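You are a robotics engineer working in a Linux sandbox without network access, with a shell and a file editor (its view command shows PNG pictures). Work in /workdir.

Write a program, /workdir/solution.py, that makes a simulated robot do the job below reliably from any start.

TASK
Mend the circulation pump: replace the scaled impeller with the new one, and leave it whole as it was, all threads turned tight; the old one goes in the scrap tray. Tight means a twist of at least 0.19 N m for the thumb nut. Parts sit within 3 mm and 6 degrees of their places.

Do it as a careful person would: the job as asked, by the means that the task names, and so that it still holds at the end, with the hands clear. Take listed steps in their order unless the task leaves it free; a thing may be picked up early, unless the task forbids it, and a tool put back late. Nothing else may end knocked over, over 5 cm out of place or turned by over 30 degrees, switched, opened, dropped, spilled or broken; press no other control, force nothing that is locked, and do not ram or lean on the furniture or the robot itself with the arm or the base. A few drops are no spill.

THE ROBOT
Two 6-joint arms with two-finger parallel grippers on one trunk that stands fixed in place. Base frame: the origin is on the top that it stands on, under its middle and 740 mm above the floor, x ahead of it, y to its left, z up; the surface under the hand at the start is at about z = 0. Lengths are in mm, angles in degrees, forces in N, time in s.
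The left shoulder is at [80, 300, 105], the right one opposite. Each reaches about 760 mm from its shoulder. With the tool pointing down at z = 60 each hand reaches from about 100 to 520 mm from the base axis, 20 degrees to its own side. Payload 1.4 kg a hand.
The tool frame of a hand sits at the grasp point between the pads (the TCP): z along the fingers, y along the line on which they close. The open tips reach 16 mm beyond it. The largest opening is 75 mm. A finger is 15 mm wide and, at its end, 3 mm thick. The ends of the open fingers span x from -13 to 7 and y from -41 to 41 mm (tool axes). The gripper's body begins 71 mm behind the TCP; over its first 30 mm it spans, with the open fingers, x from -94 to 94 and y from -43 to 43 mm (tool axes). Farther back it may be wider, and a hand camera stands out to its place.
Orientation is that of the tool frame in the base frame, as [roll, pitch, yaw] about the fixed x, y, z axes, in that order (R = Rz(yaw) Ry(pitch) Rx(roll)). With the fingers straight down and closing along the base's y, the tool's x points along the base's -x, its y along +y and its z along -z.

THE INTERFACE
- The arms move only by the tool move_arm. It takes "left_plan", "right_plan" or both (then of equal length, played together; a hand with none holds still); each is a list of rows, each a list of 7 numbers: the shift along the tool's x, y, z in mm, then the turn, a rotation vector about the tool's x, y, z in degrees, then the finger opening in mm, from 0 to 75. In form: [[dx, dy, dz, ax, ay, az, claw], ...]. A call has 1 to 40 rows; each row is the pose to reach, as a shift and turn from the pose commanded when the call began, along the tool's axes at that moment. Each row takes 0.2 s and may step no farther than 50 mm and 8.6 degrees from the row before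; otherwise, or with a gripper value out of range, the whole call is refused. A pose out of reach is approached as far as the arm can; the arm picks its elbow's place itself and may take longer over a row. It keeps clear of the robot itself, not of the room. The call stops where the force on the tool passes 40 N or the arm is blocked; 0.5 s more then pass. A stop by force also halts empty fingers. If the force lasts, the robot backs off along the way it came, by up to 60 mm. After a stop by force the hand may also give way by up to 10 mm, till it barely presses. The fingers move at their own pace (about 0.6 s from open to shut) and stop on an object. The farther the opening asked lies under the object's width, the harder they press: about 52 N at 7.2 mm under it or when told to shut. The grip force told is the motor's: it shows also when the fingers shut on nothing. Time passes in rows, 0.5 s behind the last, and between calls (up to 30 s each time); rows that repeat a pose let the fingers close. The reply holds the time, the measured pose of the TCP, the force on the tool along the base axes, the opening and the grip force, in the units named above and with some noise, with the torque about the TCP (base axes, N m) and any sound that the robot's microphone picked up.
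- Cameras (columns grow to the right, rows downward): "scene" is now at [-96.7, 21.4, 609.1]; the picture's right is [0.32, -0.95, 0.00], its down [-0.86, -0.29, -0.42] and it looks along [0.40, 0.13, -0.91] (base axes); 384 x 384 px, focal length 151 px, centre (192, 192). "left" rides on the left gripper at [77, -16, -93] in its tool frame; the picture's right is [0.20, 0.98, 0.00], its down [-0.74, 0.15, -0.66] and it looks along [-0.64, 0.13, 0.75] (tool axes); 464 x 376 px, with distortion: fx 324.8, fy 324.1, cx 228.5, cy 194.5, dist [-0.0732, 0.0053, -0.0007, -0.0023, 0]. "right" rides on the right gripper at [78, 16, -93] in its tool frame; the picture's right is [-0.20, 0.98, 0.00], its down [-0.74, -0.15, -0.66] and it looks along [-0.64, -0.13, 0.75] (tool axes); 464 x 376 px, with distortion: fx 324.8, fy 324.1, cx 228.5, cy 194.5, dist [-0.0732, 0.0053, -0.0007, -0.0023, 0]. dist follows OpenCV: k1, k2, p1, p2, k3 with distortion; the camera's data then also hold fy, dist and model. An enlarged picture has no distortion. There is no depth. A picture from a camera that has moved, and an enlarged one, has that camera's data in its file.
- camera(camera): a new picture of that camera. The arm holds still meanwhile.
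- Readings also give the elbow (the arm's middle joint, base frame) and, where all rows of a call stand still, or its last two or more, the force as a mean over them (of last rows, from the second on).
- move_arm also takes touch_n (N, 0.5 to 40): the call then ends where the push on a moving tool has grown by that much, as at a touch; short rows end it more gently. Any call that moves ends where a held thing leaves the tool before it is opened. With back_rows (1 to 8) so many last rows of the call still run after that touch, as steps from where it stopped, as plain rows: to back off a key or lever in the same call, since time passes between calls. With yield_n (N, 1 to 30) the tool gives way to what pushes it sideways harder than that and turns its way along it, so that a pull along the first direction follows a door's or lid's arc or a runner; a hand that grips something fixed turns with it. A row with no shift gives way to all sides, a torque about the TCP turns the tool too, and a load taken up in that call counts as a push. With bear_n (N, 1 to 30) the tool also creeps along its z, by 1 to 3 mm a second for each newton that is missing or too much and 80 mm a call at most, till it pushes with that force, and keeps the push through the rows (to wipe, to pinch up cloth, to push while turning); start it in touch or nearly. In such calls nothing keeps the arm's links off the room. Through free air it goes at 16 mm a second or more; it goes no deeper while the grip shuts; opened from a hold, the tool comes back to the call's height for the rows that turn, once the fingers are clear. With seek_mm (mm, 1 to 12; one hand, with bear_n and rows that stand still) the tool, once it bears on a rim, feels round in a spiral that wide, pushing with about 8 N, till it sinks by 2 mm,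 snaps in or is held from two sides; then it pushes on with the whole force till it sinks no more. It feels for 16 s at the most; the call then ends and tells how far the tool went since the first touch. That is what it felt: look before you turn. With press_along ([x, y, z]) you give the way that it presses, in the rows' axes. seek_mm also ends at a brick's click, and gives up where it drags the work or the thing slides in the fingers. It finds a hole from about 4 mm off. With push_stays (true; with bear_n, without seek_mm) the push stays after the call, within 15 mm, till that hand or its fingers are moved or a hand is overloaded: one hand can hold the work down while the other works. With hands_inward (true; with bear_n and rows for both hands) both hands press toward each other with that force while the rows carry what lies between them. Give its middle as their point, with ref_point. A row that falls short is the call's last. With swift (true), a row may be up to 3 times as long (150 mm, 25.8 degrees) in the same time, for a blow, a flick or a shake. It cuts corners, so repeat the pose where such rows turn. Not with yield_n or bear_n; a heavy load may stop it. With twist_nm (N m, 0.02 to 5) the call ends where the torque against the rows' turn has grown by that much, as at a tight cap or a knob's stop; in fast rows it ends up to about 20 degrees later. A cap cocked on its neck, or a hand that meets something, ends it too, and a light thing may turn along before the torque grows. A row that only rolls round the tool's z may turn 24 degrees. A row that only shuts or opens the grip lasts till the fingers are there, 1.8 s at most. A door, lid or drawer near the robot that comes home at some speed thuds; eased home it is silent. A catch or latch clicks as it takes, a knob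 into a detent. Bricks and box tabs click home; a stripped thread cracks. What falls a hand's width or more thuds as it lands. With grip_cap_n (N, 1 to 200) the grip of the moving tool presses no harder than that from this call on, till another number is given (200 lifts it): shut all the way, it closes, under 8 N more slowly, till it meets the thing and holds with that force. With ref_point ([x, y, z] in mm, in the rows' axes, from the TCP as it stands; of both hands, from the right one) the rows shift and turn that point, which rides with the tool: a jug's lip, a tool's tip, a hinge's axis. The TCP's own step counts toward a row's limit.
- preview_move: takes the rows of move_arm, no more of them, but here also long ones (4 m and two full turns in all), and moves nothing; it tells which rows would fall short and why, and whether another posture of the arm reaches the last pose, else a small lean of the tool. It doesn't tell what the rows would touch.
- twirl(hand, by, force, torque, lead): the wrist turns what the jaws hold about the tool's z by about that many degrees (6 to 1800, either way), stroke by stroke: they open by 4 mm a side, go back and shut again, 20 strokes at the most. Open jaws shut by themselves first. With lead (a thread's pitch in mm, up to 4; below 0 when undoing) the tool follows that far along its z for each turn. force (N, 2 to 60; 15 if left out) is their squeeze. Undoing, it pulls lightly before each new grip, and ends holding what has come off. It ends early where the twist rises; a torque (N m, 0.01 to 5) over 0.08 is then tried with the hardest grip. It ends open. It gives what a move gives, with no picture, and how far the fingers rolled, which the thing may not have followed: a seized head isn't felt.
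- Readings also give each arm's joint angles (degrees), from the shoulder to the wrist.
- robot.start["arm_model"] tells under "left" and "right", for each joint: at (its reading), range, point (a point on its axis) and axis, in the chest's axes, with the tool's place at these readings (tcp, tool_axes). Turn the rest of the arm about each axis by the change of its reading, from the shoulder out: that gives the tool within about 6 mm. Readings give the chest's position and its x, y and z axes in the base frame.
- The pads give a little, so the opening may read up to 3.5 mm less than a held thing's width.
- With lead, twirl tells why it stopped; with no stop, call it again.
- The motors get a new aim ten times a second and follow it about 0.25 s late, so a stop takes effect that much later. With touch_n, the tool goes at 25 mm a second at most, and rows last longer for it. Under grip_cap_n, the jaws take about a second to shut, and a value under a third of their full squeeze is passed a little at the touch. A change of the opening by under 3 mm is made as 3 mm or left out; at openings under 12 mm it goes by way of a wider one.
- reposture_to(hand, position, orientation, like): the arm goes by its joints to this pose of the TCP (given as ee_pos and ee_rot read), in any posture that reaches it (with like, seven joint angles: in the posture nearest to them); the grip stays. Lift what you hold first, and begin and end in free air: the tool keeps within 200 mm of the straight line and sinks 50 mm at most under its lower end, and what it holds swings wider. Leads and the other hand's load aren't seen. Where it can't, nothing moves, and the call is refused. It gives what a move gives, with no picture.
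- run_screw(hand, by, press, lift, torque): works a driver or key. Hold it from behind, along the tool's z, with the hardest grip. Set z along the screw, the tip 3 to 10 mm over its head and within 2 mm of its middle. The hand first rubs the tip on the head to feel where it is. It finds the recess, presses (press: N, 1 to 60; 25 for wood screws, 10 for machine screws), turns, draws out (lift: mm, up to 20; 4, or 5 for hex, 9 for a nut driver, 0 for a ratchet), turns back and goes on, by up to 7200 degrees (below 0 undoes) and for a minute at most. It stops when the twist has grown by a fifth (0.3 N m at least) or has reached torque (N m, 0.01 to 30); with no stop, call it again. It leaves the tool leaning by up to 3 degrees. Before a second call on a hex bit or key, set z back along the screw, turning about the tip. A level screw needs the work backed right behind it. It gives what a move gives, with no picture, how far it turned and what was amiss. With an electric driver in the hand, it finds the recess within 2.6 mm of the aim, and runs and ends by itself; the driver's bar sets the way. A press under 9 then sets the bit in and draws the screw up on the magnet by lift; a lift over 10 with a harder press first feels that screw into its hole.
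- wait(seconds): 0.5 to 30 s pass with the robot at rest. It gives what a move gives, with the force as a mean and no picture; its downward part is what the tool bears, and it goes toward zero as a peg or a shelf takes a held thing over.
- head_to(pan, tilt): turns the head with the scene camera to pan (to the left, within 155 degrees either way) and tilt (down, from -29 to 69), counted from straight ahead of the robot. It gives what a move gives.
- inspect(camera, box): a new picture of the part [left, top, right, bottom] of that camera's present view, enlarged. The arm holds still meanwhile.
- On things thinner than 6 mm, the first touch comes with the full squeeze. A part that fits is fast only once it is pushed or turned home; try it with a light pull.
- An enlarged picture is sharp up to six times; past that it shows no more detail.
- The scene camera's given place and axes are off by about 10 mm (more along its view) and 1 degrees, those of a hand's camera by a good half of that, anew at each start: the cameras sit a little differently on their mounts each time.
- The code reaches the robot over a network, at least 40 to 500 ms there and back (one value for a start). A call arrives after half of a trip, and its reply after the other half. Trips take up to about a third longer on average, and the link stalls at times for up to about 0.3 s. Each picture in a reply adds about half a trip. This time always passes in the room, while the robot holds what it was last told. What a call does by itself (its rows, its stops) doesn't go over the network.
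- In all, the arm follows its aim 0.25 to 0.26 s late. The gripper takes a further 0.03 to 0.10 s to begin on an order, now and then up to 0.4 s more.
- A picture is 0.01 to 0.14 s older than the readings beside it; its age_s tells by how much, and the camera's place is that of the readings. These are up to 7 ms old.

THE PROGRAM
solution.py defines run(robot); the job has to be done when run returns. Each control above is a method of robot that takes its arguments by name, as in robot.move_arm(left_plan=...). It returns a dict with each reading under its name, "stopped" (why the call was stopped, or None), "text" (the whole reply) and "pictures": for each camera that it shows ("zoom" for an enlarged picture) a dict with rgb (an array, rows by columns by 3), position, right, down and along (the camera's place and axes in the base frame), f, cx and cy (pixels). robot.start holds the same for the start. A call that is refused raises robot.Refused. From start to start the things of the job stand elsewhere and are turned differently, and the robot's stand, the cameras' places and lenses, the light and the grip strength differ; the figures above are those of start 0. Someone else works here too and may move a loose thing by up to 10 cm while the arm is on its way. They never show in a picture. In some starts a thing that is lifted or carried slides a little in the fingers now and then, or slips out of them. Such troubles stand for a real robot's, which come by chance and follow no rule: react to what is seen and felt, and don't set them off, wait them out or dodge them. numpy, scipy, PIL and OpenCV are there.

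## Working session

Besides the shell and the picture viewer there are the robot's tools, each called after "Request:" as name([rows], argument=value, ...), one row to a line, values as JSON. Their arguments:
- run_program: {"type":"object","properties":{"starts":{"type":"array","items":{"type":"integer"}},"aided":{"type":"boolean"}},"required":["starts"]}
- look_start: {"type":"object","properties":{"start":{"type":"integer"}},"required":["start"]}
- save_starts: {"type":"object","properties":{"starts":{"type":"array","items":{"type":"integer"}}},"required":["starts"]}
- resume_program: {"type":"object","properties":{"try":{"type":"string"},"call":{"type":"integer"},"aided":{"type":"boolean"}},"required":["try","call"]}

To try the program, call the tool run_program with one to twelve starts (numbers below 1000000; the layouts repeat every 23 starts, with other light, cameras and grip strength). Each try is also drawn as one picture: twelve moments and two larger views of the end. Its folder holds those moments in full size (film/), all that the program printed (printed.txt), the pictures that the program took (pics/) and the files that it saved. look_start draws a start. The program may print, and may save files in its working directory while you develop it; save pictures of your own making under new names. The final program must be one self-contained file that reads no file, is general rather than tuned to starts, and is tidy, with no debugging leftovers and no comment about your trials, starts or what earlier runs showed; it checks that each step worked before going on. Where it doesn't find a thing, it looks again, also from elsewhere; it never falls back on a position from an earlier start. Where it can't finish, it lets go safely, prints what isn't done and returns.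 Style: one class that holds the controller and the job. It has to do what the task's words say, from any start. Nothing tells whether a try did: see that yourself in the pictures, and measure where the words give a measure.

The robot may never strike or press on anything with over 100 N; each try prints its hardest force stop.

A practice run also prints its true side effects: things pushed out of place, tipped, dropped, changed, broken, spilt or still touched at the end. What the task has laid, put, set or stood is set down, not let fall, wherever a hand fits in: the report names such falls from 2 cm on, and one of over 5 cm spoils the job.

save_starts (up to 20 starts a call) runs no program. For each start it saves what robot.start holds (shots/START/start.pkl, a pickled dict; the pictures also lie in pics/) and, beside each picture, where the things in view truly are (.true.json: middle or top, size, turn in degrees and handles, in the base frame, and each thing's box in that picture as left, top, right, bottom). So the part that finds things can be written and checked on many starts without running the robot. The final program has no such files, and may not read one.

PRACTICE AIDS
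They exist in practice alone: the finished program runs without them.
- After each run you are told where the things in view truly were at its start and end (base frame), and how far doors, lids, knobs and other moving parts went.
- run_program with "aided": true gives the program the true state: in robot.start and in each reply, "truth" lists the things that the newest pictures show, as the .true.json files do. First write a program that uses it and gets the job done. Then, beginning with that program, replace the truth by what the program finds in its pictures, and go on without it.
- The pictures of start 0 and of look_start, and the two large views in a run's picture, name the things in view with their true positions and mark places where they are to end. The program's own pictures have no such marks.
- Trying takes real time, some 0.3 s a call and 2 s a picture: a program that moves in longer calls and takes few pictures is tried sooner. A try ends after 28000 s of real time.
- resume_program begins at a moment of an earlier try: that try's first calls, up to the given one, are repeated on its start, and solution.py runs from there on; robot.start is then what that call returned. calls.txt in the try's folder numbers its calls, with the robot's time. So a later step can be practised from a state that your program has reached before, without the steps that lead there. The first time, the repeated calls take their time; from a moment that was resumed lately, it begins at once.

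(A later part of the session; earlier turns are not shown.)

View /tmp/m_ring.png

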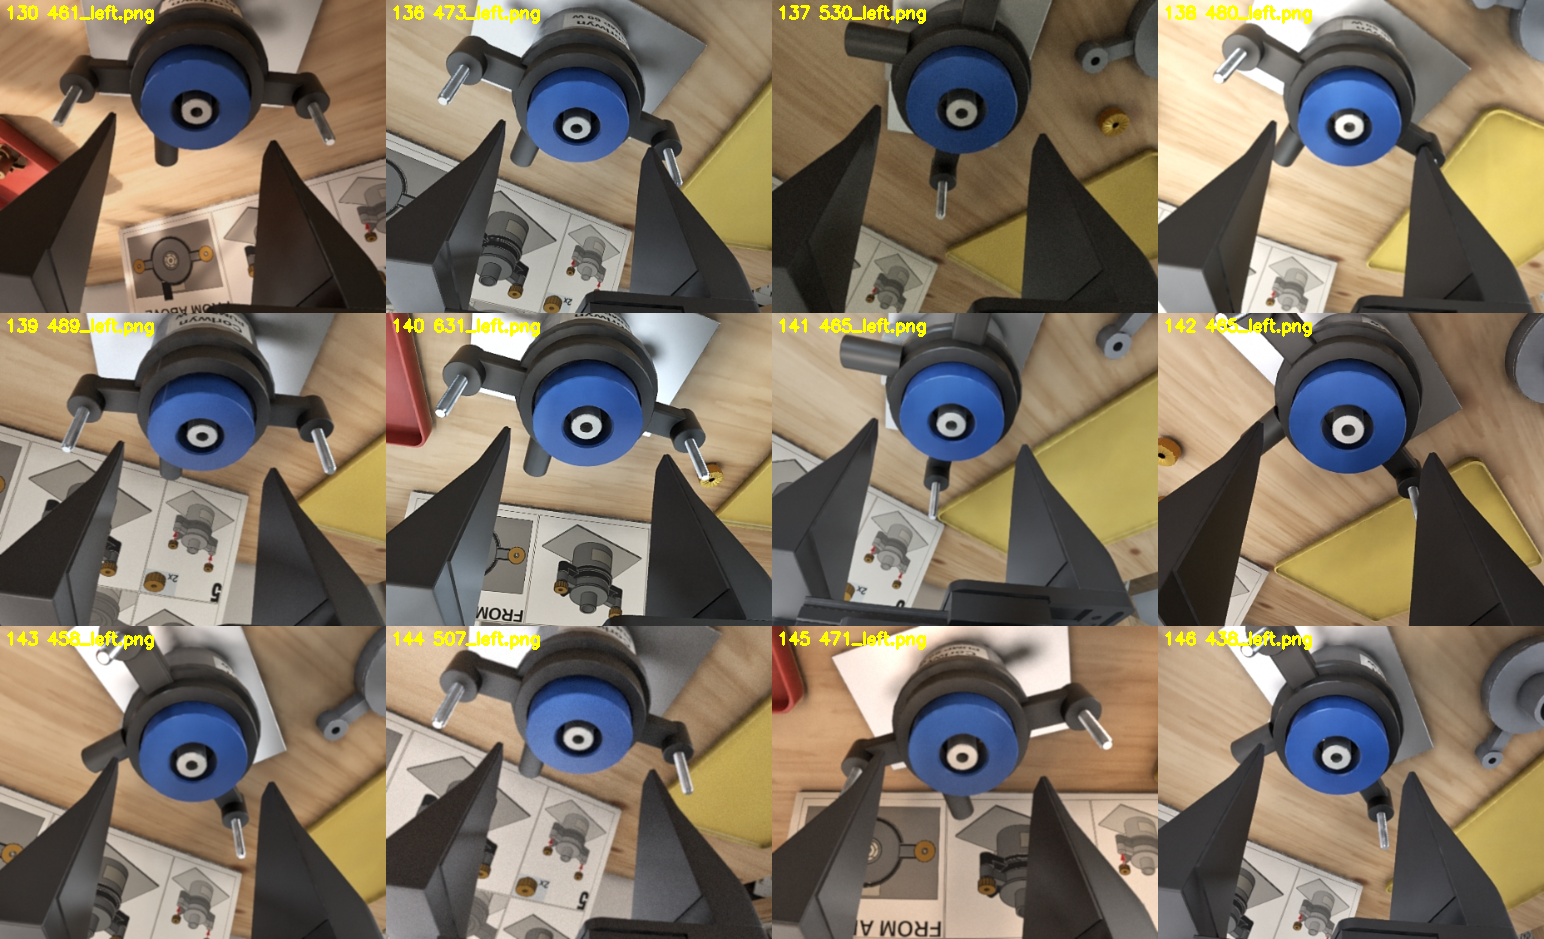

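View /tmp/m_nuts027.png

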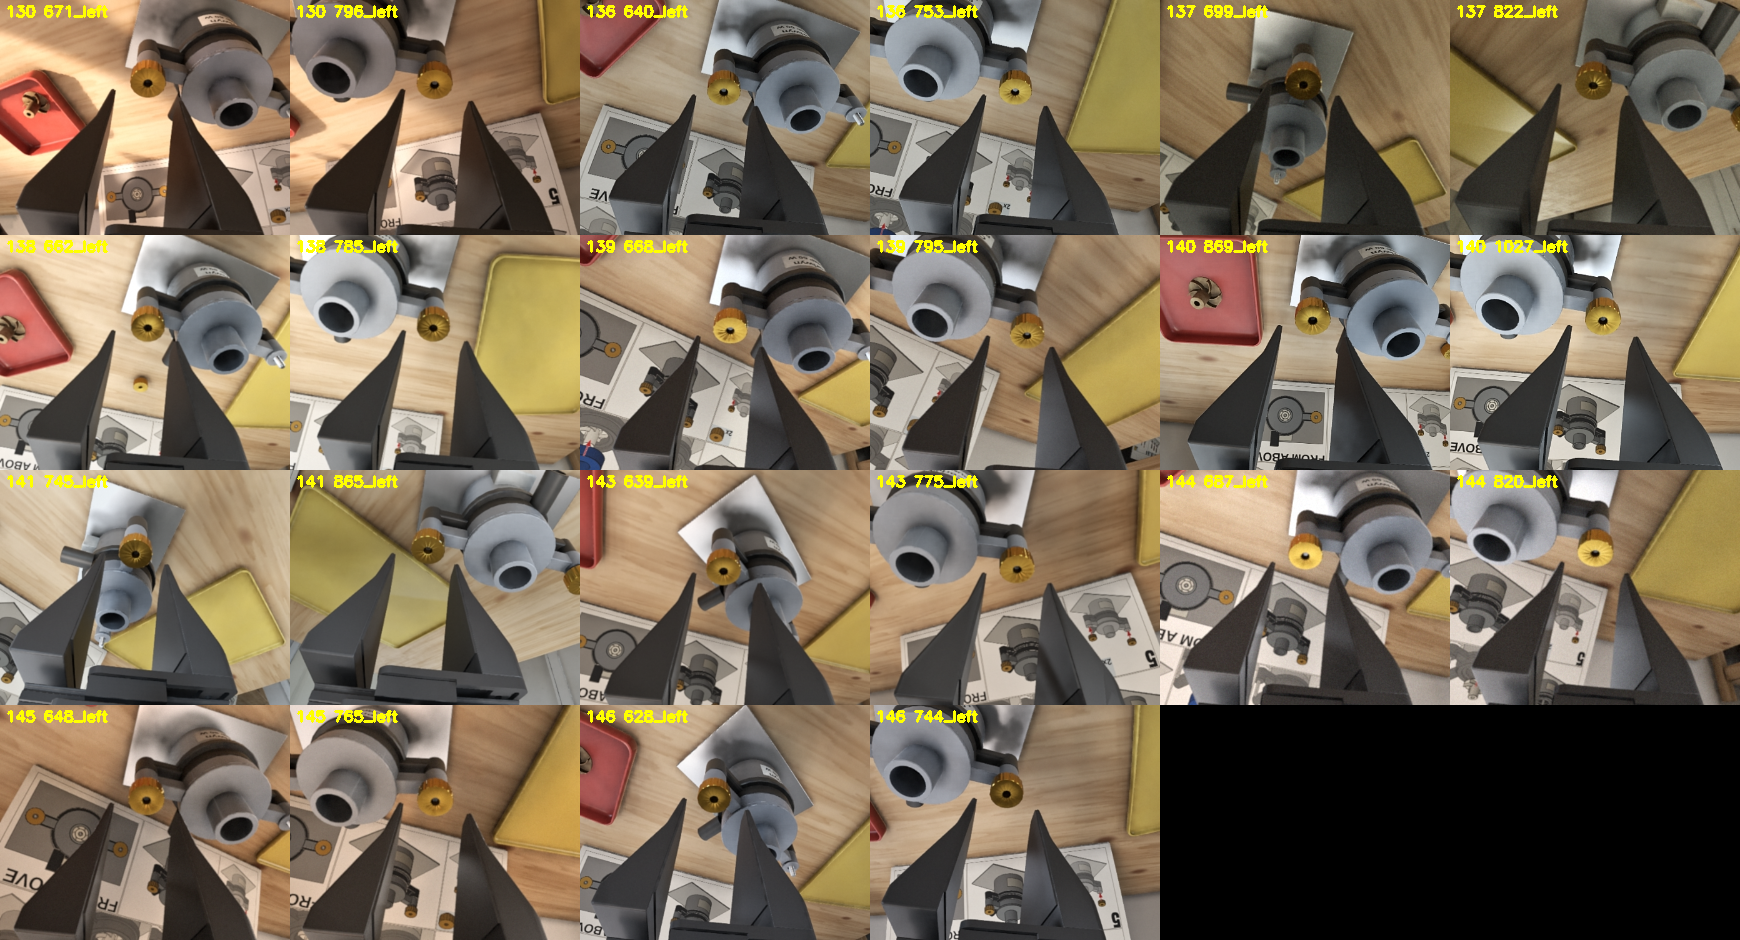

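```bash
cd /workdir/dev; wc -l p?.py; cat p5.py
```

```text
  381 p1.py
  265 p2.py
   52 p3.py
  379 p4.py
  150 p5.py
  251 p6.py
  150 p7.py
 1628 total
    # ---- planning

    def hand_clear(self, T, opening, but=None, margin=3.0):
        """Whether the hand at a pose is free of everything but that part."""
        back = np.interp(HAND_LEVELS, [-50, -40, -21, 15], [-94, -60, -37, -7])
        thick = np.interp(HAND_LEVELS, [-71, -50, -26, 16], [28, 22, 13, 3])
        fingers = apply(T, [(x, side * (opening / 2 + y), z) for z, far, t in zip(HAND_LEVELS, back, thick)
                            for x in np.r_[far:6:8, 6] for y in np.linspace(0, t, 4) for side in (-1, 1)])
        body = apply(T, HAND_BODY)
        return ((fingers[:, 2] > self.relief(fingers, 1 + margin, but)).all() and
                (body[:, 2] > self.relief(body, 5 + 3 * margin, but) + 2 * margin).all())

    def hand_fits(self, T, part, margin=3.0):
        return self.reachable(T, margin) and self.hand_clear(T, part.gape, part, margin)

    def grip_pose(self, part, pose, spin, tilt):
        """The tool's pose for gripping a part at a pose, square to its axis."""
        centre = pose @ up(part.grip)
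        return centre @ inv(upright(centre, centre[2, 3])) @ self.hand_pose(centre[:3, 3], spin, tilt)

    def blindness(self, part, spin):
        """A cost for having the pump's body behind the camera's view while the hand is at a stud."""
        p = self.in_pump(part)[:3, 3]
        return 2 * max(0, (p - self.pump[:3, 3]) @ rot([0, 0, self.azimuth(p) + spin])[:, 0])

    def seat_yaw(self, part, grasp, margin):
        """The yaw at which a part that is held so can go into the pump, or None."""
        p = self.in_pump(part)[:3, 3]
        lean = slope_of(self.raised(self.hand_pose(p), self.headroom() + part.grip) @ DOWN)
        if slope_of(inv(grasp) @ DOWN) > lean + 17 - margin:
            return None
        straight = self.azimuth(p) - yaw_of(self.in_pump(part) @ inv(grasp))
        spins = sorted(SPINS[:11], key=lambda spin: abs(spin) + self.blindness(part, spin))
        for yaw in [0] if part.keeps_yaw else straight + np.array(spins):
            low, high = (self.in_pump(part, rise) @ turn(z=yaw) @ inv(grasp)
                         for rise in (0, self.headroom() - part.seat))
            if self.reachable(high, margin) and self.hand_fits(low, part, margin):
                return yaw
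        return None

    def grips(self, part, pose):
        """Poses of the tool for gripping a part, the handiest first. A fallen one is gripped ready to be turned up."""
        if slope_of(pose) < 45:
            across = yaw_of(pose) + 90 - self.azimuth(pose[:3, 3])
            skews = np.abs(wrap(SPINS - across, 180) if part is self.cover else SPINS)
            options = sorted((skew + 4 * abs(tilt) + 0.1 * abs(spin), spin, tilt)
                             for spin, skew in zip(SPINS, skews) for tilt in TILTS)
            return [self.grip_pose(part, pose, spin, tilt) for _, spin, tilt in options]
        p = apply(pose, (0, 0, part.grip))
        p[2] = max(p[2] + 2, span(part.shape, pose)[0] + 10)
        heading = np.degrees(np.arctan2(pose[1, 2], pose[0, 2])) - self.azimuth(p)
        ways = [(heading, LEANS[0]), (heading + 180, LEANS[1])][:1 if part.shape is IMPELLER else 2]
        if slope_of(pose) > 150:
            ways = [(spin, LEANS[1]) for spin in SPINS]
        return [self.hand_pose(p, spin, share * tilt) for share in (1, 0.8, 0.6, 0.3, 0) for spin, tilt in ways]

    def by_pump(self, p):
        return norm(p[:2] - self.pump[:2, 3]) < 105

    def way_out(self, part):
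        """The shift that takes a loose part out from under the pump's overhangs."""
        pose = self.where(part)
        away = (pose - self.pump)[:3, 3] * [1, 1, 0]
        rim = apply(pose, self.outline(part.shape, np.array([1.0, 0, 1e3]), 6)[0])
        for distance in range(0, 60, 5) if part.place != "pump" and self.by_pump(pose[:3, 3]) else ():
            shift = away / max(1, norm(away)) * distance
            if self.relief(rim + shift, 3, part).max() < rim[:, 2].max() + 15:
                return frame(shift + (0, 0, min(distance, 4)))
        return np.eye(4)

    def plan_hold(self, part, goal):
        """The tool's pose in the frame of a part for taking it to a goal, or at least for lifting it."""
        pose = self.where(part)
        pose = up(max(0, self.floor_at(pose[:3, 3]) - span(part.shape, pose)[0])) @ pose
        lift = up(self.headroom() - pose[2, 3] if part.place == "pump" else 30) @ self.way_out(part)
        grips = [T for T in self.grips(part, pose)
                 if self.reachable(lift @ T) and all(norm(vec_of(inv(U) @ T)) > 25 for U in self.blocked)]
        grips.sort(key=lambda T: part.place != "pump" and self.hides(part, up(20) @ T))
        for margin, seating in ((4, 4), (4, 2), (4, 0), (1, 2), (1, 0)):
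            for T in grips if goal == "pump" or not seating else ():
                if (self.hand_fits(T, part, margin) and
                        (not seating or self.seat_yaw(part, inv(T) @ pose, seating) is not None) and
                        self.spares_body(T)):
                    return inv(pose) @ T
        raise RuntimeError(f"the {part.name} is out of the hand's reach")

    def put(self, part, grasp, p, spin, lean):
        """The pose of a held part that touches the floor at p, with the hand at that spin and the part at that lean."""
        pose = frame(p) @ turn(z=self.azimuth(p) + spin) @ turn(y=-lean) @ turn(z=-yaw_of(inv(grasp)))
        return up(self.floor_at(p) - span(part.shape, pose)[0]) @ pose

    def plan_parking(self, part, grasp, avoid):
        """A pose on a free place of the bench or the parts tray, off the points to avoid, as upright as can be."""
        corners = apply(self.parts_tray, [(x, y, 0) for x in (-125, 125) for y in (-155, 155)])
        corners = sorted(corners, key=lambda p: -norm(p - self.scrap_tray[:3, 3]))[:2] + [min(corners, key=self.radius)]
        known = [self.base + (0, 90), (0, 0), *(p[:2] for p in corners),
                 *(pose[:2, 3] for pose in (self.pump, self.scrap_tray, self.parts_tray))]
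        if self.leaflet is not None:
            known += [apply(self.leaflet, (x, -130, 0))[:2] for x in (-200, 200)]
        bench = cv2.convexHull(np.array(known, np.float32))
        rim = self.outline(part.shape, np.array([1.0, 0, 1e3]), 12)[0]
        footprint = np.vstack([rim, rim * 0.5]) * [1, 1, 0]
        places = [self.polar(r, a) for r in range(210, 450, 15) for a in range(-90, 110, 4)]
        places = [p for p in places if norm(p - self.scrap_tray[:3, 3]) > 100 and not self.by_pump(p)]
        places.sort(key=lambda p: norm(p - self.pump[:3, 3]) + 0.8 * abs(self.radius(p) - 300))
        tilt = np.degrees(np.arctan2(-grasp[0, 2], -grasp[2, 2]))
        lean = np.clip(tilt, *LEANS) - tilt
        for margin, room in ((32, 110), (25, 85), (20, 50), (10, 0)):
            free = (self.relief(np.array(places), margin + 12) == 0) & (self.relief(np.array(places), room) < 55)
            for p in np.array(places)[free]:
                if any(norm(p[:2] - q[:2]) < part.width / 2 + 35 for q in avoid):
                    continue
                for spin in (0, 30, -30, 60, -60, 90, -90):
                    pose = self.put(part, grasp, p, spin, lean)
                    under, T = apply(pose, footprint), pose @ inv(grasp)
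                    if (all(cv2.pointPolygonTest(bench, tuple(map(float, q[:2])), False) > 0 for q in under) and
                            min(norm(under, axis=1).min() + 20, norm(under[:, :2] - self.base, axis=1).min()) > 150 and
                            not self.relief(under, margin).any() and self.hand_fits(T, part, 4) and
                            self.reachable(up(32) @ T) and self.spares_body(T)):
                        return pose
        raise RuntimeError(f"there is no room to put the {part.name} down")

    def plan_scrapping(self, part):
        """A pose in the scrap tray for the held part, as central and as upright as the reach allows."""
        spots = [apply(self.scrap_tray, (x, y, 0)) for x in (-26, 0, 26) for y in (-26, 0, 26)]
        for lean, p in product(range(0, 130, 4), (spots[4], min(spots, key=self.radius))):
            pose = self.put(part, self.grasp, p, 0, lean)
            T = pose @ inv(self.grasp)
            if self.hand_fits(T, part) and self.reachable(up(32) @ T) and self.spares_body(T):
                return pose
        raise RuntimeError("the scrap tray is out of the hand's reach")

    def plan_strokes(self, nut):
        """The tilt and the range of spin for turning a nut."""
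        best = (0, 0, 0, 0)
        for tilt in (0, 6, 12, 18, 24, -8, -16):
            first = None
            for spin in range(-115, 116, 5):
                low, high = (self.grip_pose(nut, self.in_pump(nut, rise), spin, tilt) for rise in (0, THREAD + 2))
                if self.reachable(high, 2) and self.hand_fits(low, nut, 2):
                    first = spin if first is None else first
                    best = max(best, (spin - first - 2 * abs(tilt), tilt, first, spin))
                else:
                    first = None
            if best[0] > 190:
                break
        if best[3] - best[2] < 50:
            raise RuntimeError("a thumb nut is out of the hand's reach")
        return best[1:]
```

```bash
cd /workdir/dev; cat p6.py
```

```text
    # ---- handling

    def holding(self):
        part = self.held
        return (part.squeeze + part.width) / 2 < self.state["left_gripper_width"] < part.width + 4

    def carry(self, T):
        """Goes to a pose over the top of the pump."""
        return self.travel(T, self.headroom() + (self.held.grip if self.held else 8))

    def slide_to(self, T, force, way=-1, home=False):
        """Moves the held part straight down or up to a pose, harder while it sticks. With home, it ends against a stop.

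        Returns the way that is left.
        """
        left, push = way * (T[2, 3] - self.tool()[2, 3]), 0
        for _ in range(40):
            before = left
            ahead = max(left - (9 if way > 0 else 5), -3 if home else -1.5)
            stopped = self.follow([self.loaded(up(-way * ahead) @ T, -way * push)])
            left = way * (T[2, 3] - self.tool()[2, 3])
            if stopped or left < (-6 if home else 1) or not self.holding():
                break
            if before - left > 10:
                push = 0
            elif before - left < 1:
                force = min(force, push + 12) if left < 2 else force
                if push >= force:
                    break
                push += 4
        if push:
            self.follow([up(-way * left) @ T])
        return left

    def sight(self, part):
        """Looks at a part that isn't in the hand. One that the pump hides is reckoned from the pump."""
        picture = self.snap()
        if part.place == "pump":
            return self.see_pump(picture) or self.rescan_pump(picture)
        if self.by_pump(part.pose[:3, 3]) and self.hides(part, self.tool()):
            beside = inv(self.pump) @ part.pose
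            self.see_pump(picture)
            part.pose = self.pump @ beside
            return True
        return self.see_part(part, picture) or self.spot(part, picture, 130)

    def reach_for(self, part, hold):
        """Brings the open fingers round a part. Gives up where it isn't as planned."""
        self.opening = part.gape
        planned = self.where(part)
        top = span(part.shape, planned)[1]
        if self.carry(self.raised(planned @ hold, top + 22)):
            self.blocked.append(planned @ hold)
            return False
        for rise, within in ((top + 10 - apply(planned @ hold, PAD)[2], 15), (0, 6)):
            if not self.sight(part):
                self.blocked.append(planned @ hold)
                self.withdraw()
                self.search(part)
                return False
            change, planned = vec_of(inv(planned) @ self.where(part)), self.where(part)
            if norm(change[:3]) > within or norm(change[3:]) > 8:
                return False
            if rise:
                self.settle(up(rise) @ planned @ hold, 2.5, 20)
            if self.settle(planned @ hold) or norm(vec_of(inv(self.tool()) @ planned @ hold)[:3]) > 4:
                self.blocked.append(planned @ hold)
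                return False
        return True

    def withdraw(self, rise=30):
        T = self.tool()
        T = self.raised(T, apply(T, PAD)[2] + rise)
        self.go(T, 12)
        self.trim(T, 2)

    def let_go(self, place):
        part, pose, self.held = self.held, self.where(self.held), None
        part.place, part.pose, part.rise = place, pose, (inv(self.pump) @ pose)[2, 3] - part.seat
        self.follow([part.gape])
        self.withdraw(part.height - part.grip + 22)

    def take(self, part, goal):
        """Grips a part and lifts it clear."""
        hold = self.plan_hold(part, goal)
        if not self.reach_for(part, hold):
            return
        self.follow([part.squeeze])
        pose, place, out = self.where(part), part.place, self.way_out(part)
        grasp = inv(self.tool()) @ pose
        self.grasp = self.first_grasp = frame((0, -apply(grasp, (0, 0, part.grip))[1], 0)) @ grasp
        self.held, part.place = part, "hand"
        if not self.holding():
            self.let_go(place)
            return self.gauge(part) if place == "pump" else self.search(part)
        if place == "pump":
            self.slide_to(up(part.entry + 4 - pose[2, 3]) @ pose @ hold, part.force, 1)
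            if self.holding() and self.where(part)[2, 3] < part.entry - 1.5:
                self.let_go(place)
                return self.gauge(part)
        elif out[2, 3]:
            self.go(out @ pose @ hold, 8)
        self.go(up(self.headroom() - pose[2, 3] if place == "pump" else 30) @ out @ pose @ hold, 12)
        if place != "pump" and self.holding() and self.where(part)[2, 3] < pose[2, 3] + 12:
            self.blocked.append(pose @ hold)
            self.go(pose @ hold, 12)
            self.let_go(place)
            return self.search(part)
        self.watch()

    def watch(self, pump=False):
        """Looks at the held part, and at the pump if asked. Tells whether all is in order."""
        picture = self.snap()
        if not self.holding():
            self.lose()
            return False
        seen = self.see_held(picture)
        return seen and (not pump or self.see_pump(picture) or self.rescan_pump(picture))

    def lose(self):
        """Finds the part that has left the fingers. Near its guide it may have dropped onto that."""
        part = self.held
        part.steady = 0.05
        distance = norm((inv(self.in_pump(part)) @ self.where(part))[:2, 3])
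        if distance > 110:
            self.let_go("bench")
            part.pose = upright(part.pose, 0)
            return self.search(part)
        self.let_go("pump")
        if distance > 20:
            part.rise = 0.0
            self.glance(self.in_pump(part)[:3, 3], 10)
        self.gauge(part)

    def set_down(self, part, plan, place):
        """Sets the held part down at the pose that plan() gives."""
        pose = plan()
        stopped, before = self.carry(up(30) @ pose @ inv(self.grasp)), self.grasp
        self.watch()
        if self.held is None:
            return
        if stopped:
            self.booked.append(pose[:3, 3])
            return
        if norm(vec_of(inv(before) @ self.grasp)[3:]) > 4:
            pose = plan()
        T = pose @ inv(self.grasp)
        self.settle(up(7) @ T, 1.5)
        if self.slide_to(T, 4, home=True) > 9:
            self.booked.append(pose[:3, 3])
            return self.withdraw()
        self.let_go(place)
        leaning = slope_of(part.pose) > 8
        part.pose = upright(part.pose, span(part.shape, part.pose)[0])
        if leaning and place == "bench":
            self.search(part)
        else:
            self.see_part(part, self.snap(), 20)

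    def park(self, part):
        self.set_down(part, lambda: self.plan_parking(part, self.grasp, self.booked), "bench")

    def scrap(self, part):
        self.glance(self.scrap_tray[:3, 3], 30)
        if not self.holding():
            return self.lose()
        self.see_scrap_tray()
        self.set_down(part, lambda: self.plan_scrapping(part), "scrap")

    def gauge(self, part, expected=None):
        """Finds how high a part sits on its guide, or else where it has gone. Tells whether it sits as expected."""
        picture = self.snap()
        self.see_pump(picture, but=part)
        others = self.loose() + [(self.assembly(part), self.pump)]
        fits = [self.fit(picture, part.shape, self.in_pump(part, rise), part.height, (0.7, 0.7, 3, 0.7, 0.7, 1), others)
                for rise in np.arange(0, part.entry - part.seat + 3, 3)]
        T, share = max(fits, key=lambda fit: fit[1])
        if share < 0.45:
            part.pose, part.place, part.steady = self.where(part), "bench", 0.05
            if not self.see_part(part, picture, 30):
                self.search(part)
            return False
        part.rise = max(0.0, (inv(self.pump) @ T)[2, 3] - part.seat)
        if expected is not None and abs(part.rise - expected) < part.blur:
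            part.rise = expected
        return part.rise == expected

    def feel_guide(self, part, aim):
        """Rests the held part beside its hole on the guide's tip. That height gives its distance from the camera."""
        entry = part.entry - part.seat
        self.settle(aim(entry + 6, 0, 5), 1.2)
        error = self.slide_to(aim(entry, 0, 5), 4, home=True)
        pose = self.where(part)
        ray = apply(pose, (0, 0, part.height)) - self.eye(self.tool())
        self.grasp = inv(self.tool()) @ frame(ray / ray[2] * -np.clip(error, -4, 4)) @ pose

    def insert(self, part):
        """Lowers the held part onto its guide and pushes it home."""
        yaw = self.seat_yaw(part, self.grasp, 1)
        if yaw is None:
            return self.park(part)
        entry, clear = part.entry - part.seat, self.headroom() - part.seat
        guides = [(-STUD, 0, 0), (STUD, 0, 0)] if part is self.cover else [(0, 0, 0)]
        small = part.width < 30

        def aim(rise, along=0, across=0):
            T = self.in_pump(part, rise) @ turn(z=yaw) @ inv(self.grasp)
            return frame(rot([0, 0, yaw_of(T)]) @ (along, across, 0)) @ T

        stopped = self.carry(aim(clear))
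        for look in range(7):
            if not self.watch(pump=True) or stopped:
                return
            miss = apply(inv(self.in_pump(part) @ turn(z=yaw)) @ self.where(part), guides) - guides
            if look > 1 and (small or norm(miss[:, :2], axis=1).max() < 0.3 + 0.12 * look):
                break
            if not self.hand_fits(aim(part.thread), part, 1):
                return self.withdraw()
            self.settle(aim(entry + (5 if look else 18 if part is self.ring else 10)), 0.4)
        if small:
            self.feel_guide(part, aim)
        free = min(entry - part.thread, 7)
        for shift in SEEK:
            if small or any(shift):
                self.go(up(4) @ self.tool())
                self.settle(aim(entry + 3, *shift), 0.4)
            left = self.slide_to(aim(entry - free, *shift), 4)
            if small and free / 2 < left < free - 1 and self.holding():
                left = self.slide_to(aim(entry - free, *shift), part.force / 2)
            if left < free / 2 + 0.5 or not self.holding():
                break
        else:
            return self.go(aim(clear), 12)
        if self.holding() and self.slide_to(aim(part.thread, *shift), part.force, home=True) > 4 and self.holding():
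            self.slide_to(aim(entry + 4, *shift), part.force, 1)
            return
        self.let_go("pump")
        self.gauge(part, part.thread)

    def bring(self, part, goal):
        """Takes a part to the "bench", the "scrap" tray or the "pump", whatever happens on the way."""
        self.blocked = []
        for _ in range(20):
            if part.place == goal and (part.rise <= part.thread if goal == "pump" else part.pose[2, 3] < 45):
                return
            if self.held is part:
                dict(pump=self.insert, scrap=self.scrap, bench=self.park)[goal](part)
            else:
                self.take(part, goal)
        raise RuntimeError(f"the {part.name} didn't get to the {goal}")
```

```bash
cd /workdir/dev; cat p1.py
```

```text
"""Replaces the circulation pump's impeller with the left arm.

Everything is located by fitting outlines to pictures: roughly with the scene camera, then closely with the
hand camera. Lengths are in mm, angles in degrees, and poses are 4 x 4 matrices.
"""
from functools import partial
from itertools import chain, product
from types import SimpleNamespace

import cv2
import numpy as np
from scipy.optimize import least_squares
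from scipy.spatial.transform import Rotation

inv = np.linalg.inv
norm = np.linalg.norm


def rot(v):
    """Rotation matrix of a rotation vector."""
    return cv2.Rodrigues(np.radians(np.asarray(v, float)))[0]


def frame(p=(0, 0, 0), R=None):
    T = np.eye(4)
    T[:3, 3] = p
    if R is not None:
        T[:3, :3] = R
    return T


def turn(x=0, y=0, z=0):
    return frame(R=rot([x, y, z]))


def up(z):
    return frame((0, 0, z))


def pose_of(x):
    """Pose from a shift and a rotation vector."""
    return frame(x[:3], rot(x[3:6]))


def vec_of(T):
    """Shift and rotation vector of a pose."""
    return np.r_[T[:3, 3], np.degrees(Rotation.from_matrix(T[:3, :3]).as_rotvec())]


def apply(T, P):
    return np.asarray(P, float) @ T[:3, :3].T + T[:3, 3]


def wrap(a, period=360):
    return (a + period / 2) % period - period / 2


def yaw_of(T):
    return np.degrees(np.arctan2(-T[0, 1], T[1, 1]))


def slope_of(T):
    return np.degrees(np.arccos(np.clip(T[2, 2], -1, 1)))


def upright(T, z):
    """The level pose at height z with the place and yaw of T."""
    return frame((T[0, 3], T[1, 3], z)) @ turn(z=yaw_of(T))


def tube(x, y, r_in, r_out, z0, z1, edges=""):
    """Edges that show: o and i the outer and inner one on top, b and h those below, s the sides, k knurls."""
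    return ("tube", x, y, r_in, r_out, z0, z1, edges)


def box(x0, x1, y0, y1, z0, z1, edges=""):
    """Edges that show: x and y the top ones along these axes."""
    return ("box", x0, x1, y0, y1, z0, z1, edges)


def walls(tray):
    """The four walls of a tray."""
    _, x0, x1, y0, y1, _, top, _ = tray[0]
    return [box(x0, x0 + 5, y0, y1, 0, top), box(x1 - 5, x1, y0, y1, 0, top),
            box(x0, x1, y0, y0 + 5, 0, top), box(x0, x1, y1 - 5, y1, 0, top)]


def moved(shape, x, z):
    """A shape, shifted along x and z."""
    return [(kind, a + x, b + x * (kind == "box"), c, d, z0 + z, z1 + z, edges)
            for kind, a, b, c, d, z0, z1, edges in shape]


def span(shape, pose):
    """The heights of the lowest and the highest point of a shape's tubes."""
    heights = [apply(pose, (x, y, z))[2] + side * r * np.hypot(*pose[2, :2])
               for kind, x, y, _, r, z0, z1, _ in shape if kind == "tube" for z in (z0, z1) for side in (-1, 1)]
    return min(heights), max(heights)


DOWN = frame(R=np.diag([-1.0, 1.0, -1.0]))
PAD = np.array([-1.0, 0.0, 10.0])
FINGER = np.array([[-37.06, 1.39, -20.86], [-7.4, -0.04, 14.83], [4.68, 0.25, 15.85],
                   [5.65, 2.69, 15.78], [5.78, 7.48, -11.83], [5.91, 13.21, -25.86]])
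STIFFNESS = np.array([95.0, 95.0, 95.0, 11.0, 11.0, 11.0])
HAND_LEVELS = np.array([15.8, 8, 0, -12, -26, -40, -50, -71])
HAND_BODY = np.array([*product(np.linspace(-94, 8, 8), np.linspace(-43, 43, 7), [-71]),
                      *product((66, 82, 98), (-33, -16, 1), [-81]), (30, -8, -105), (50, -12, -98)])
SPINS = np.array([0] + [side * spin for spin in range(15, 106, 15) for side in (1, -1)])
SEEK = [(0, 0), (-1.7, 0), (1.7, 0), (0, 1.5), (0, -1.5), (-3.4, 0), (3.4, 0)]
LEANS = (-31, 42)
TILTS = (0, 6, 12, 18, 24, 30, 36, 42, -8, -16, -24, -31)
ATTITUDES = [(0, 0), (180, 0), *product((20, 43, 90, 123), range(0, 360, 20))]
BENCH = (330, 220)
CELL = 2.0
RAY = np.r_[0:12:0.8, 12:40:2, 40:130:3]

STUD = 68.0
THREAD, PITCH = 6.0, 1.0
TIGHT, NUT_GRIP = 0.3, 36.0
NUT = [tube(0, 0, 3.08, 12.6, 4.5, 16, "oisb"), tube(0, 0, 3.08, 7.5, 0, 4.5, "bh")]
KNURLED_NUT = [tube(0, 0, 3.08, 12.8, 4.5, 16, "oisbk"), tube(0, 0, 3.3, 7.5, 0, 4.5, "bhos")]
RING = [tube(0, 0, 12.7, 29, 0, 17, "ois")]
IMPELLER = [tube(0, 0, 3.2, 8.08, 9, 28, "ois"), tube(0, 0, 0, 20.8, 0, 8, "b")]
COVER = [tube(0, 0, 11.8, 16.05, 18.9, 47, "ois"), tube(0, 0, 12, 37.85, 0, 18.9, "o"),
         box(-60, -30, -8.4, 8.4, 0, 9.7, "x"), box(30, 60, -8.4, 8.4, 0, 9.7, "x"),
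         tube(-STUD, 0, 3.66, 9.86, 0, 19, "ois"), tube(STUD, 0, 3.66, 9.86, 0, 19, "ois")]
BODY = [box(-84.4, 84.4, -54.5, 54.5, 0, 6, "xy"), tube(0, 0, 0, 36, 4, 66), tube(0, 0, 35, 42.8, 60, 67, "o"),
        tube(0, 0, 30.5, 37.9, 66, 82, "oi"), tube(0, 0, 23.1, 31.5, 66, 78.7, "i"), tube(0, 0, 0, 3, 66, 89.5, "os"),
        box(-60, -36, -8, 8, 64, 72.8, "x"), box(36, 60, -8, 8, 64, 72.8, "x"),
        tube(-STUD, 0, 0, 9.85, 64, 82, "os"), tube(-STUD, 0, 0, 2.65, 82, 113, "os"),
        tube(STUD, 0, 0, 9.85, 64, 82, "os"), tube(STUD, 0, 0, 2.65, 82, 113, "os"),
        box(10, 30, 30, 66, 60, 80), box(-20, 20, 30, 50, 16, 48)]
PIPE_END = np.array([20.0, 58.0, 78.0])
PUMP_TOP = BODY[:1] + moved(COVER, 0, 82) + moved(NUT, STUD, 101) + moved(NUT, -STUD, 101)
SCRAP_TRAY = [box(-70, 70, -70, 70, 23, 25, "xy")]
PARTS_TRAY = [box(-125, 125, -155, 155, 10, 12, "xy")]
TRAY_FLOOR = 4.0
LEAFLET = [box(-215, 215, 0.577 * z - 107, 96, 0, z) for z in range(22, 270, 22)]
LEAFLET_LINES = [box(left, 200, 0.577 * z - 94, 0.577 * z - 93.9, z - 1, z, "x")
                 for left, z in ((-200, 2), (-200, 9), (58, 93.5), (-200, 124), (-200, 237), (-200, 263))]

# Colours as log(red / green) and log(blue / green), with their tolerances.
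GREY, WHITE = np.array([-0.02, 0.03, 0.12, 0.12]), np.array([0.02, -0.05, 0.12, 0.12])
GOLD, YELLOW = np.array([0.27, -0.73, 0.16, 0.25]), np.array([0.12, -0.58, 0.12, 0.15])
RED, BLUE = np.array([0.66, -0.08, 0.25, 0.16]), np.array([-0.45, 0.55, 0.3, 0.3])
BROWN, PAPER = np.array([0.22, -0.36, 0.12, 0.15]), np.array([0.0, -0.04, 0.15, 0.1])


def new_part(name, shape, colour, grip, fingers, seat, entry, x=0.0, keeps_yaw=False, force=8.0, tips=180):
    """grip is the pads' height on it; fingers its width and the openings that clear it and squeeze it.

    seat and entry are the heights of its underside at home and where it meets its guide; force is the most
    that it takes to push it home, tips the steepest slope at which it is looked for after a fall.
    steady is the score by which an upright pose is favoured; it drops once the part has fallen.
    place is "pump" (rise over its seat), "hand", "bench" or "scrap" (at pose).
    """
    width, gape, squeeze = fingers
    return SimpleNamespace(name=name, shape=shape, colour=colour, grip=grip, width=width, gape=gape, squeeze=squeeze,
                           seat=seat, entry=entry, x=x, keeps_yaw=keeps_yaw, force=force, tips=tips,
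                           place="pump", rise=0.0, pose=None, height=max(solid[6] for solid in shape),
                           looks=[shape] + [KNURLED_NUT] * (shape is NUT), steady=0.15,
                           thread=THREAD * (shape is NUT), blur=2.0 if shape is RING else 3.5)


class Job:
    def __init__(self, robot):
        self.robot = robot
        self.state = robot.start
        model = robot.start["arm_model"]["left"]
        chest = np.array(robot.start["chest position"])
        joints = [0, 1, 3, 4, 5, 6]
        self.q_at = np.array(model["at"])[joints]
        self.limits = np.array(model["range"])[joints]
        self.points = np.array(model["point"])[joints] + chest
        axes = np.array(model["axis"])[joints]
        self.axes = axes / norm(axes, axis=1)[:, None]
        self.home = frame(model["tcp"] + chest, Rotation.from_matrix(np.array(model["tool_axes"]).T).as_matrix())
        self.base = self.points[0, :2]
        self.offsets, self.doubt = np.zeros(6), 9.0
        self.command = self.reading()
        self.opening = 75.0
        self.mount = inv(self.camera_pose(robot.start["pictures"]["left"])) @ self.reading()
        self.nuts = [new_part("thumb nut", NUT, GOLD, 9.5, (24.7, 40, 20), 101, 113, x) for x in (STUD, -STUD)]
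        self.cover = new_part("cover", COVER, GREY, 34, (31, 56, 24), 82, 113, keeps_yaw=True, tips=45)
        self.ring = new_part("guide ring", RING, BLUE, 12, (56.7, 75, 53), 79, 82, keeps_yaw=True, tips=45)
        self.old, self.new = (new_part(name, IMPELLER, colour, 22, (14.8, 36, 8), 68, 89.5, force=32)
                              for name, colour in (("old impeller", BROWN), ("new impeller", WHITE)))
        self.new.place = "bench"
        self.parts = [*self.nuts, self.cover, self.ring, self.old, self.new]
        self.pump = self.scrap_tray = self.parts_tray = self.leaflet = None
        self.held = self.grasp = self.first_grasp = None
        self.booked, self.blocked = [], []

    # ---- kinematics

    def fk(self, q, jacobian=False):
        T = np.eye(4)
        lines = []
        for point, axis, angle in zip(self.points, self.axes, q - self.q_at):
            lines.append((apply(T, point), T[:3, :3] @ axis))
            R = rot(axis * angle)
            T = T @ frame(point - R @ point, R)
        T = T @ self.home
        if not jacobian:
            return T
        at, along = np.array(lines).transpose(1, 0, 2)
        return T, np.vstack([np.radians(np.cross(along, T[:3, 3] - at)).T, along.T])

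    def ik(self, T, q):
        """Joint angles for a pose, and whether they were found."""
        q = q.copy()
        for _ in range(25):
            F, J = self.fk(q, True)
            error = np.r_[T[:3, 3] - F[:3, 3], np.degrees(cv2.Rodrigues(T[:3, :3] @ F[:3, :3].T)[0][:, 0])]
            if np.abs(error).max() < 0.01:
                return q, True
            step = np.linalg.solve(J.T @ J + 1e-4 * np.eye(6), J.T @ error)
            q += step * min(1, 20 / np.abs(step).max())
        return q, False

    def joints(self):
        return np.array(self.state["left_joint angles"])[[0, 1, 3, 4, 5, 6]]

    def reading(self, hand="left"):
        R = Rotation.from_euler("xyz", self.state[hand + "_ee_rot"], degrees=True).as_matrix()
        return frame(self.state[hand + "_ee_pos"], R)

    def drift(self, offsets):
        """The readings are right at the hand's first place. This is the shift that the offsets would cause there."""
        return frame((self.fk(self.q_at + offsets) - self.home)[:3, 3] * [1, 1, 0])

    def corrected(self, q, read, offsets):
        return inv(self.drift(offsets)) @ self.fk(q + offsets) @ inv(self.fk(q)) @ read

    def motors(self, T, q):
        """The joint readings at a true pose, searched for from those given, and whether they were found."""
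        q, found = self.ik(self.drift(self.offsets) @ T, q + self.offsets)
        return q - self.offsets, found

    def tool(self):
        """Where the tool truly is."""
        return self.corrected(self.joints(), self.reading(), self.offsets)

    def azimuth(self, p):
        return np.degrees(np.arctan2(p[1] - self.base[1], p[0] - self.base[0]))

    def radius(self, p):
        return norm(p[:2] - self.base)

    def polar(self, radius, azimuth, z=0):
        a = np.radians(azimuth)
        return np.r_[self.base + radius * np.array([np.cos(a), np.sin(a)]), z]

    def hand_pose(self, p, spin=0, tilt=0):
        """Pads at p, spun about the vertical and tilted about the closing axis."""
        return frame(p) @ turn(z=self.azimuth(p) + spin) @ turn(y=-tilt) @ DOWN @ frame(-PAD)

    def posture(self, T):
        """True joint angles for a pose, and the least distance of them or their readings from a limit."""
        azimuth = self.azimuth(T[:3, 3])
        q, found = self.ik(T, np.array([-azimuth, 15, 90, 70, 90, wrap(yaw_of(T) - azimuth)]))
        motors, found = self.motors(T, q - self.offsets) if found else (q, False)
        angles = np.array([q - self.doubt, q + self.doubt, motors])
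        margin = min((angles - self.limits[:, 0]).min(), (self.limits[:, 1] - angles).min(), angles[:, 2].min() - 20)
        return q, margin if found else -99.0

    def reachable(self, T, margin=3.0):
        return self.posture(T)[1] > margin

    def raised(self, T, z):
        """The pose over T with the pads at height z, leaning outward as far as the reach needs."""
        p = apply(T, PAD)
        outward = turn(z=self.azimuth(p))
        for height in np.r_[z:p[2]:-15]:
            for lean in range(0, 52, 3):
                U = frame((p[0], p[1], height)) @ outward @ turn(y=-lean) @ inv(outward) @ frame(-p) @ T
                if self.reachable(U, 1.5):
                    return U
        return T

    def hovering(self, radius, azimuth, z, spin=0):
        return self.raised(self.hand_pose(self.polar(radius, azimuth, 20), spin), z)

    def loaded(self, T, push):
        """The pose to aim at so that the soft arm stands at T while it pushes down with that force."""
        q = self.posture(T)[0]
        levers = np.degrees(self.fk(q, True)[1][2]) / 1000
        return self.fk(q - np.degrees(levers * push / STIFFNESS))

    # ---- motion

    def call(self, name, **arguments):
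        reply = getattr(self.robot, name)(**arguments)
        if "left_ee_pos" in reply:
            self.state = reply
        return reply

    def aim_for(self, motors, slack=0.3):
        """The pose to command for joint readings."""
        return self.fk(np.clip(motors, self.limits[:, 0] + slack, self.limits[:, 1] - slack))

    def row(self, aim, opening):
        return [*map(float, vec_of(inv(self.command) @ aim)), float(opening)]

    def spares_body(self, T):
        """Whether the arm can come down to a pose without getting close to the robot itself."""
        T = frame(-8 * rot([0, 0, self.azimuth(T[:3, 3])])[:, 0]) @ T
        over, at = (self.motors(U, self.posture(U)[0])[0] for U in (self.raised(T, 150), T))
        rows = [self.row(self.aim_for(q), self.opening) for q in (*np.linspace(self.joints(), over, 6)[1:], at)]
        return f"{len(rows)} (row" not in self.call("preview_move", left_plan=rows)["text"]

    def follow(self, steps, hold=1, slack=0.3, **options):
        """Plays true poses as rows; a number among them is a row that sets the fingers.

        From a row that falls short it goes on farther from the joints' limits. Returns why it stopped early, if it did.
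        """
        q, aim, plan = self.joints(), self.command, []
        for k, step in enumerate(steps):
            aims = [aim]
            if np.isscalar(step):
                self.opening = step
            else:
                q = self.motors(step, q)[0]
                aims = self.line(aim, self.aim_for(q, slack), *((120, 25) if options.get("swift") else (45, 8)))
            plan += [(aim, self.opening, k) for aim in aims]
            aim = aims[-1]
        plan += plan[-1:] * hold
        while plan:
            part, plan = plan[:40], plan[40:]
            reply = self.call("move_arm", left_plan=[self.row(aim, opening) for aim, opening, _ in part], **options)
            if reply["stopped"] or any("out of reach" in key for key in reply):
                self.command = self.reading()
                if reply["stopped"] or slack > 4:
                    return reply["stopped"] or "out of reach"
                _, self.opening, k = min(part, key=lambda entry: norm(self.row(entry[0], 0)))
                return self.follow(steps[k:], hold, slack + 2, **options)
            self.command = part[-1][0]
        return None

    @staticmethod
    def line(A, B, step=25.0, swing=6.0):
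        x = vec_of(inv(A) @ B)
        n = int(max(1, np.ceil(norm(x[:3]) / step), np.ceil(norm(x[3:]) / swing)))
        return [A @ pose_of(x * k / n) for k in range(1, n + 1)]

    def arc(self, A, B, step=35.0):
        """Poses from A to B along which all joints turn evenly."""
        a, b = self.posture(A)[0], self.posture(B)[0]
        path = [self.fk(q) for q in np.linspace(a, b, 13)]
        moves = np.array([vec_of(inv(S) @ T) for S, T in zip(path, path[1:])])
        n = 12 * max(norm(moves[:, :3], axis=1).max() / step, norm(moves[:, 3:], axis=1).max() / 7.5)
        return [self.fk(q) for q in np.linspace(a, b, int(n) + 2)[1:]]

    def go(self, T, step=25.0, **options):
        return self.follow(self.line(self.tool(), T, step), **options)

    def travel(self, T, height):
        """Goes to a pose up, across with the pads at that height, and down. It draws in to pass the leaflet."""
        A = self.tool()
        B, C = self.raised(A, height), self.raised(T, height)
        stops = [A, B, C, T]
        if self.leaflet is not None and not all(self.hand_clear(U, self.opening) for U in self.arc(B, C)[1:-2]):
            stops[2:2] = [self.hovering(260, self.azimuth(U[:3, 3]), height) for U in (B, C)]
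        path = [pose for S, E in zip(stops, stops[1:]) if S is not E for pose in self.arc(S, E)]
        return self.follow(path) or self.trim(T, 4)

    def settle(self, T, within=0.6, limit=8.0):
        return self.go(T, 10) or self.trim(T, within, limit)

    def trim(self, T, within, limit=20.0):
        """Works off what friction or an earlier stop has left between the tool and its pose, up to a limit."""
        for _ in range(3):
            miss = vec_of(inv(self.tool()) @ T)
            if (norm(miss[:3]) < within and norm(miss[3:]) < 0.45 + 0.15 * within) or norm(miss[:3]) > limit:
                break
            self.command = self.command @ pose_of(-(0.6 if norm(miss[:3]) < 3 else 0.85) * miss)
            if stopped := self.follow([T]):
                return stopped
        return None
```

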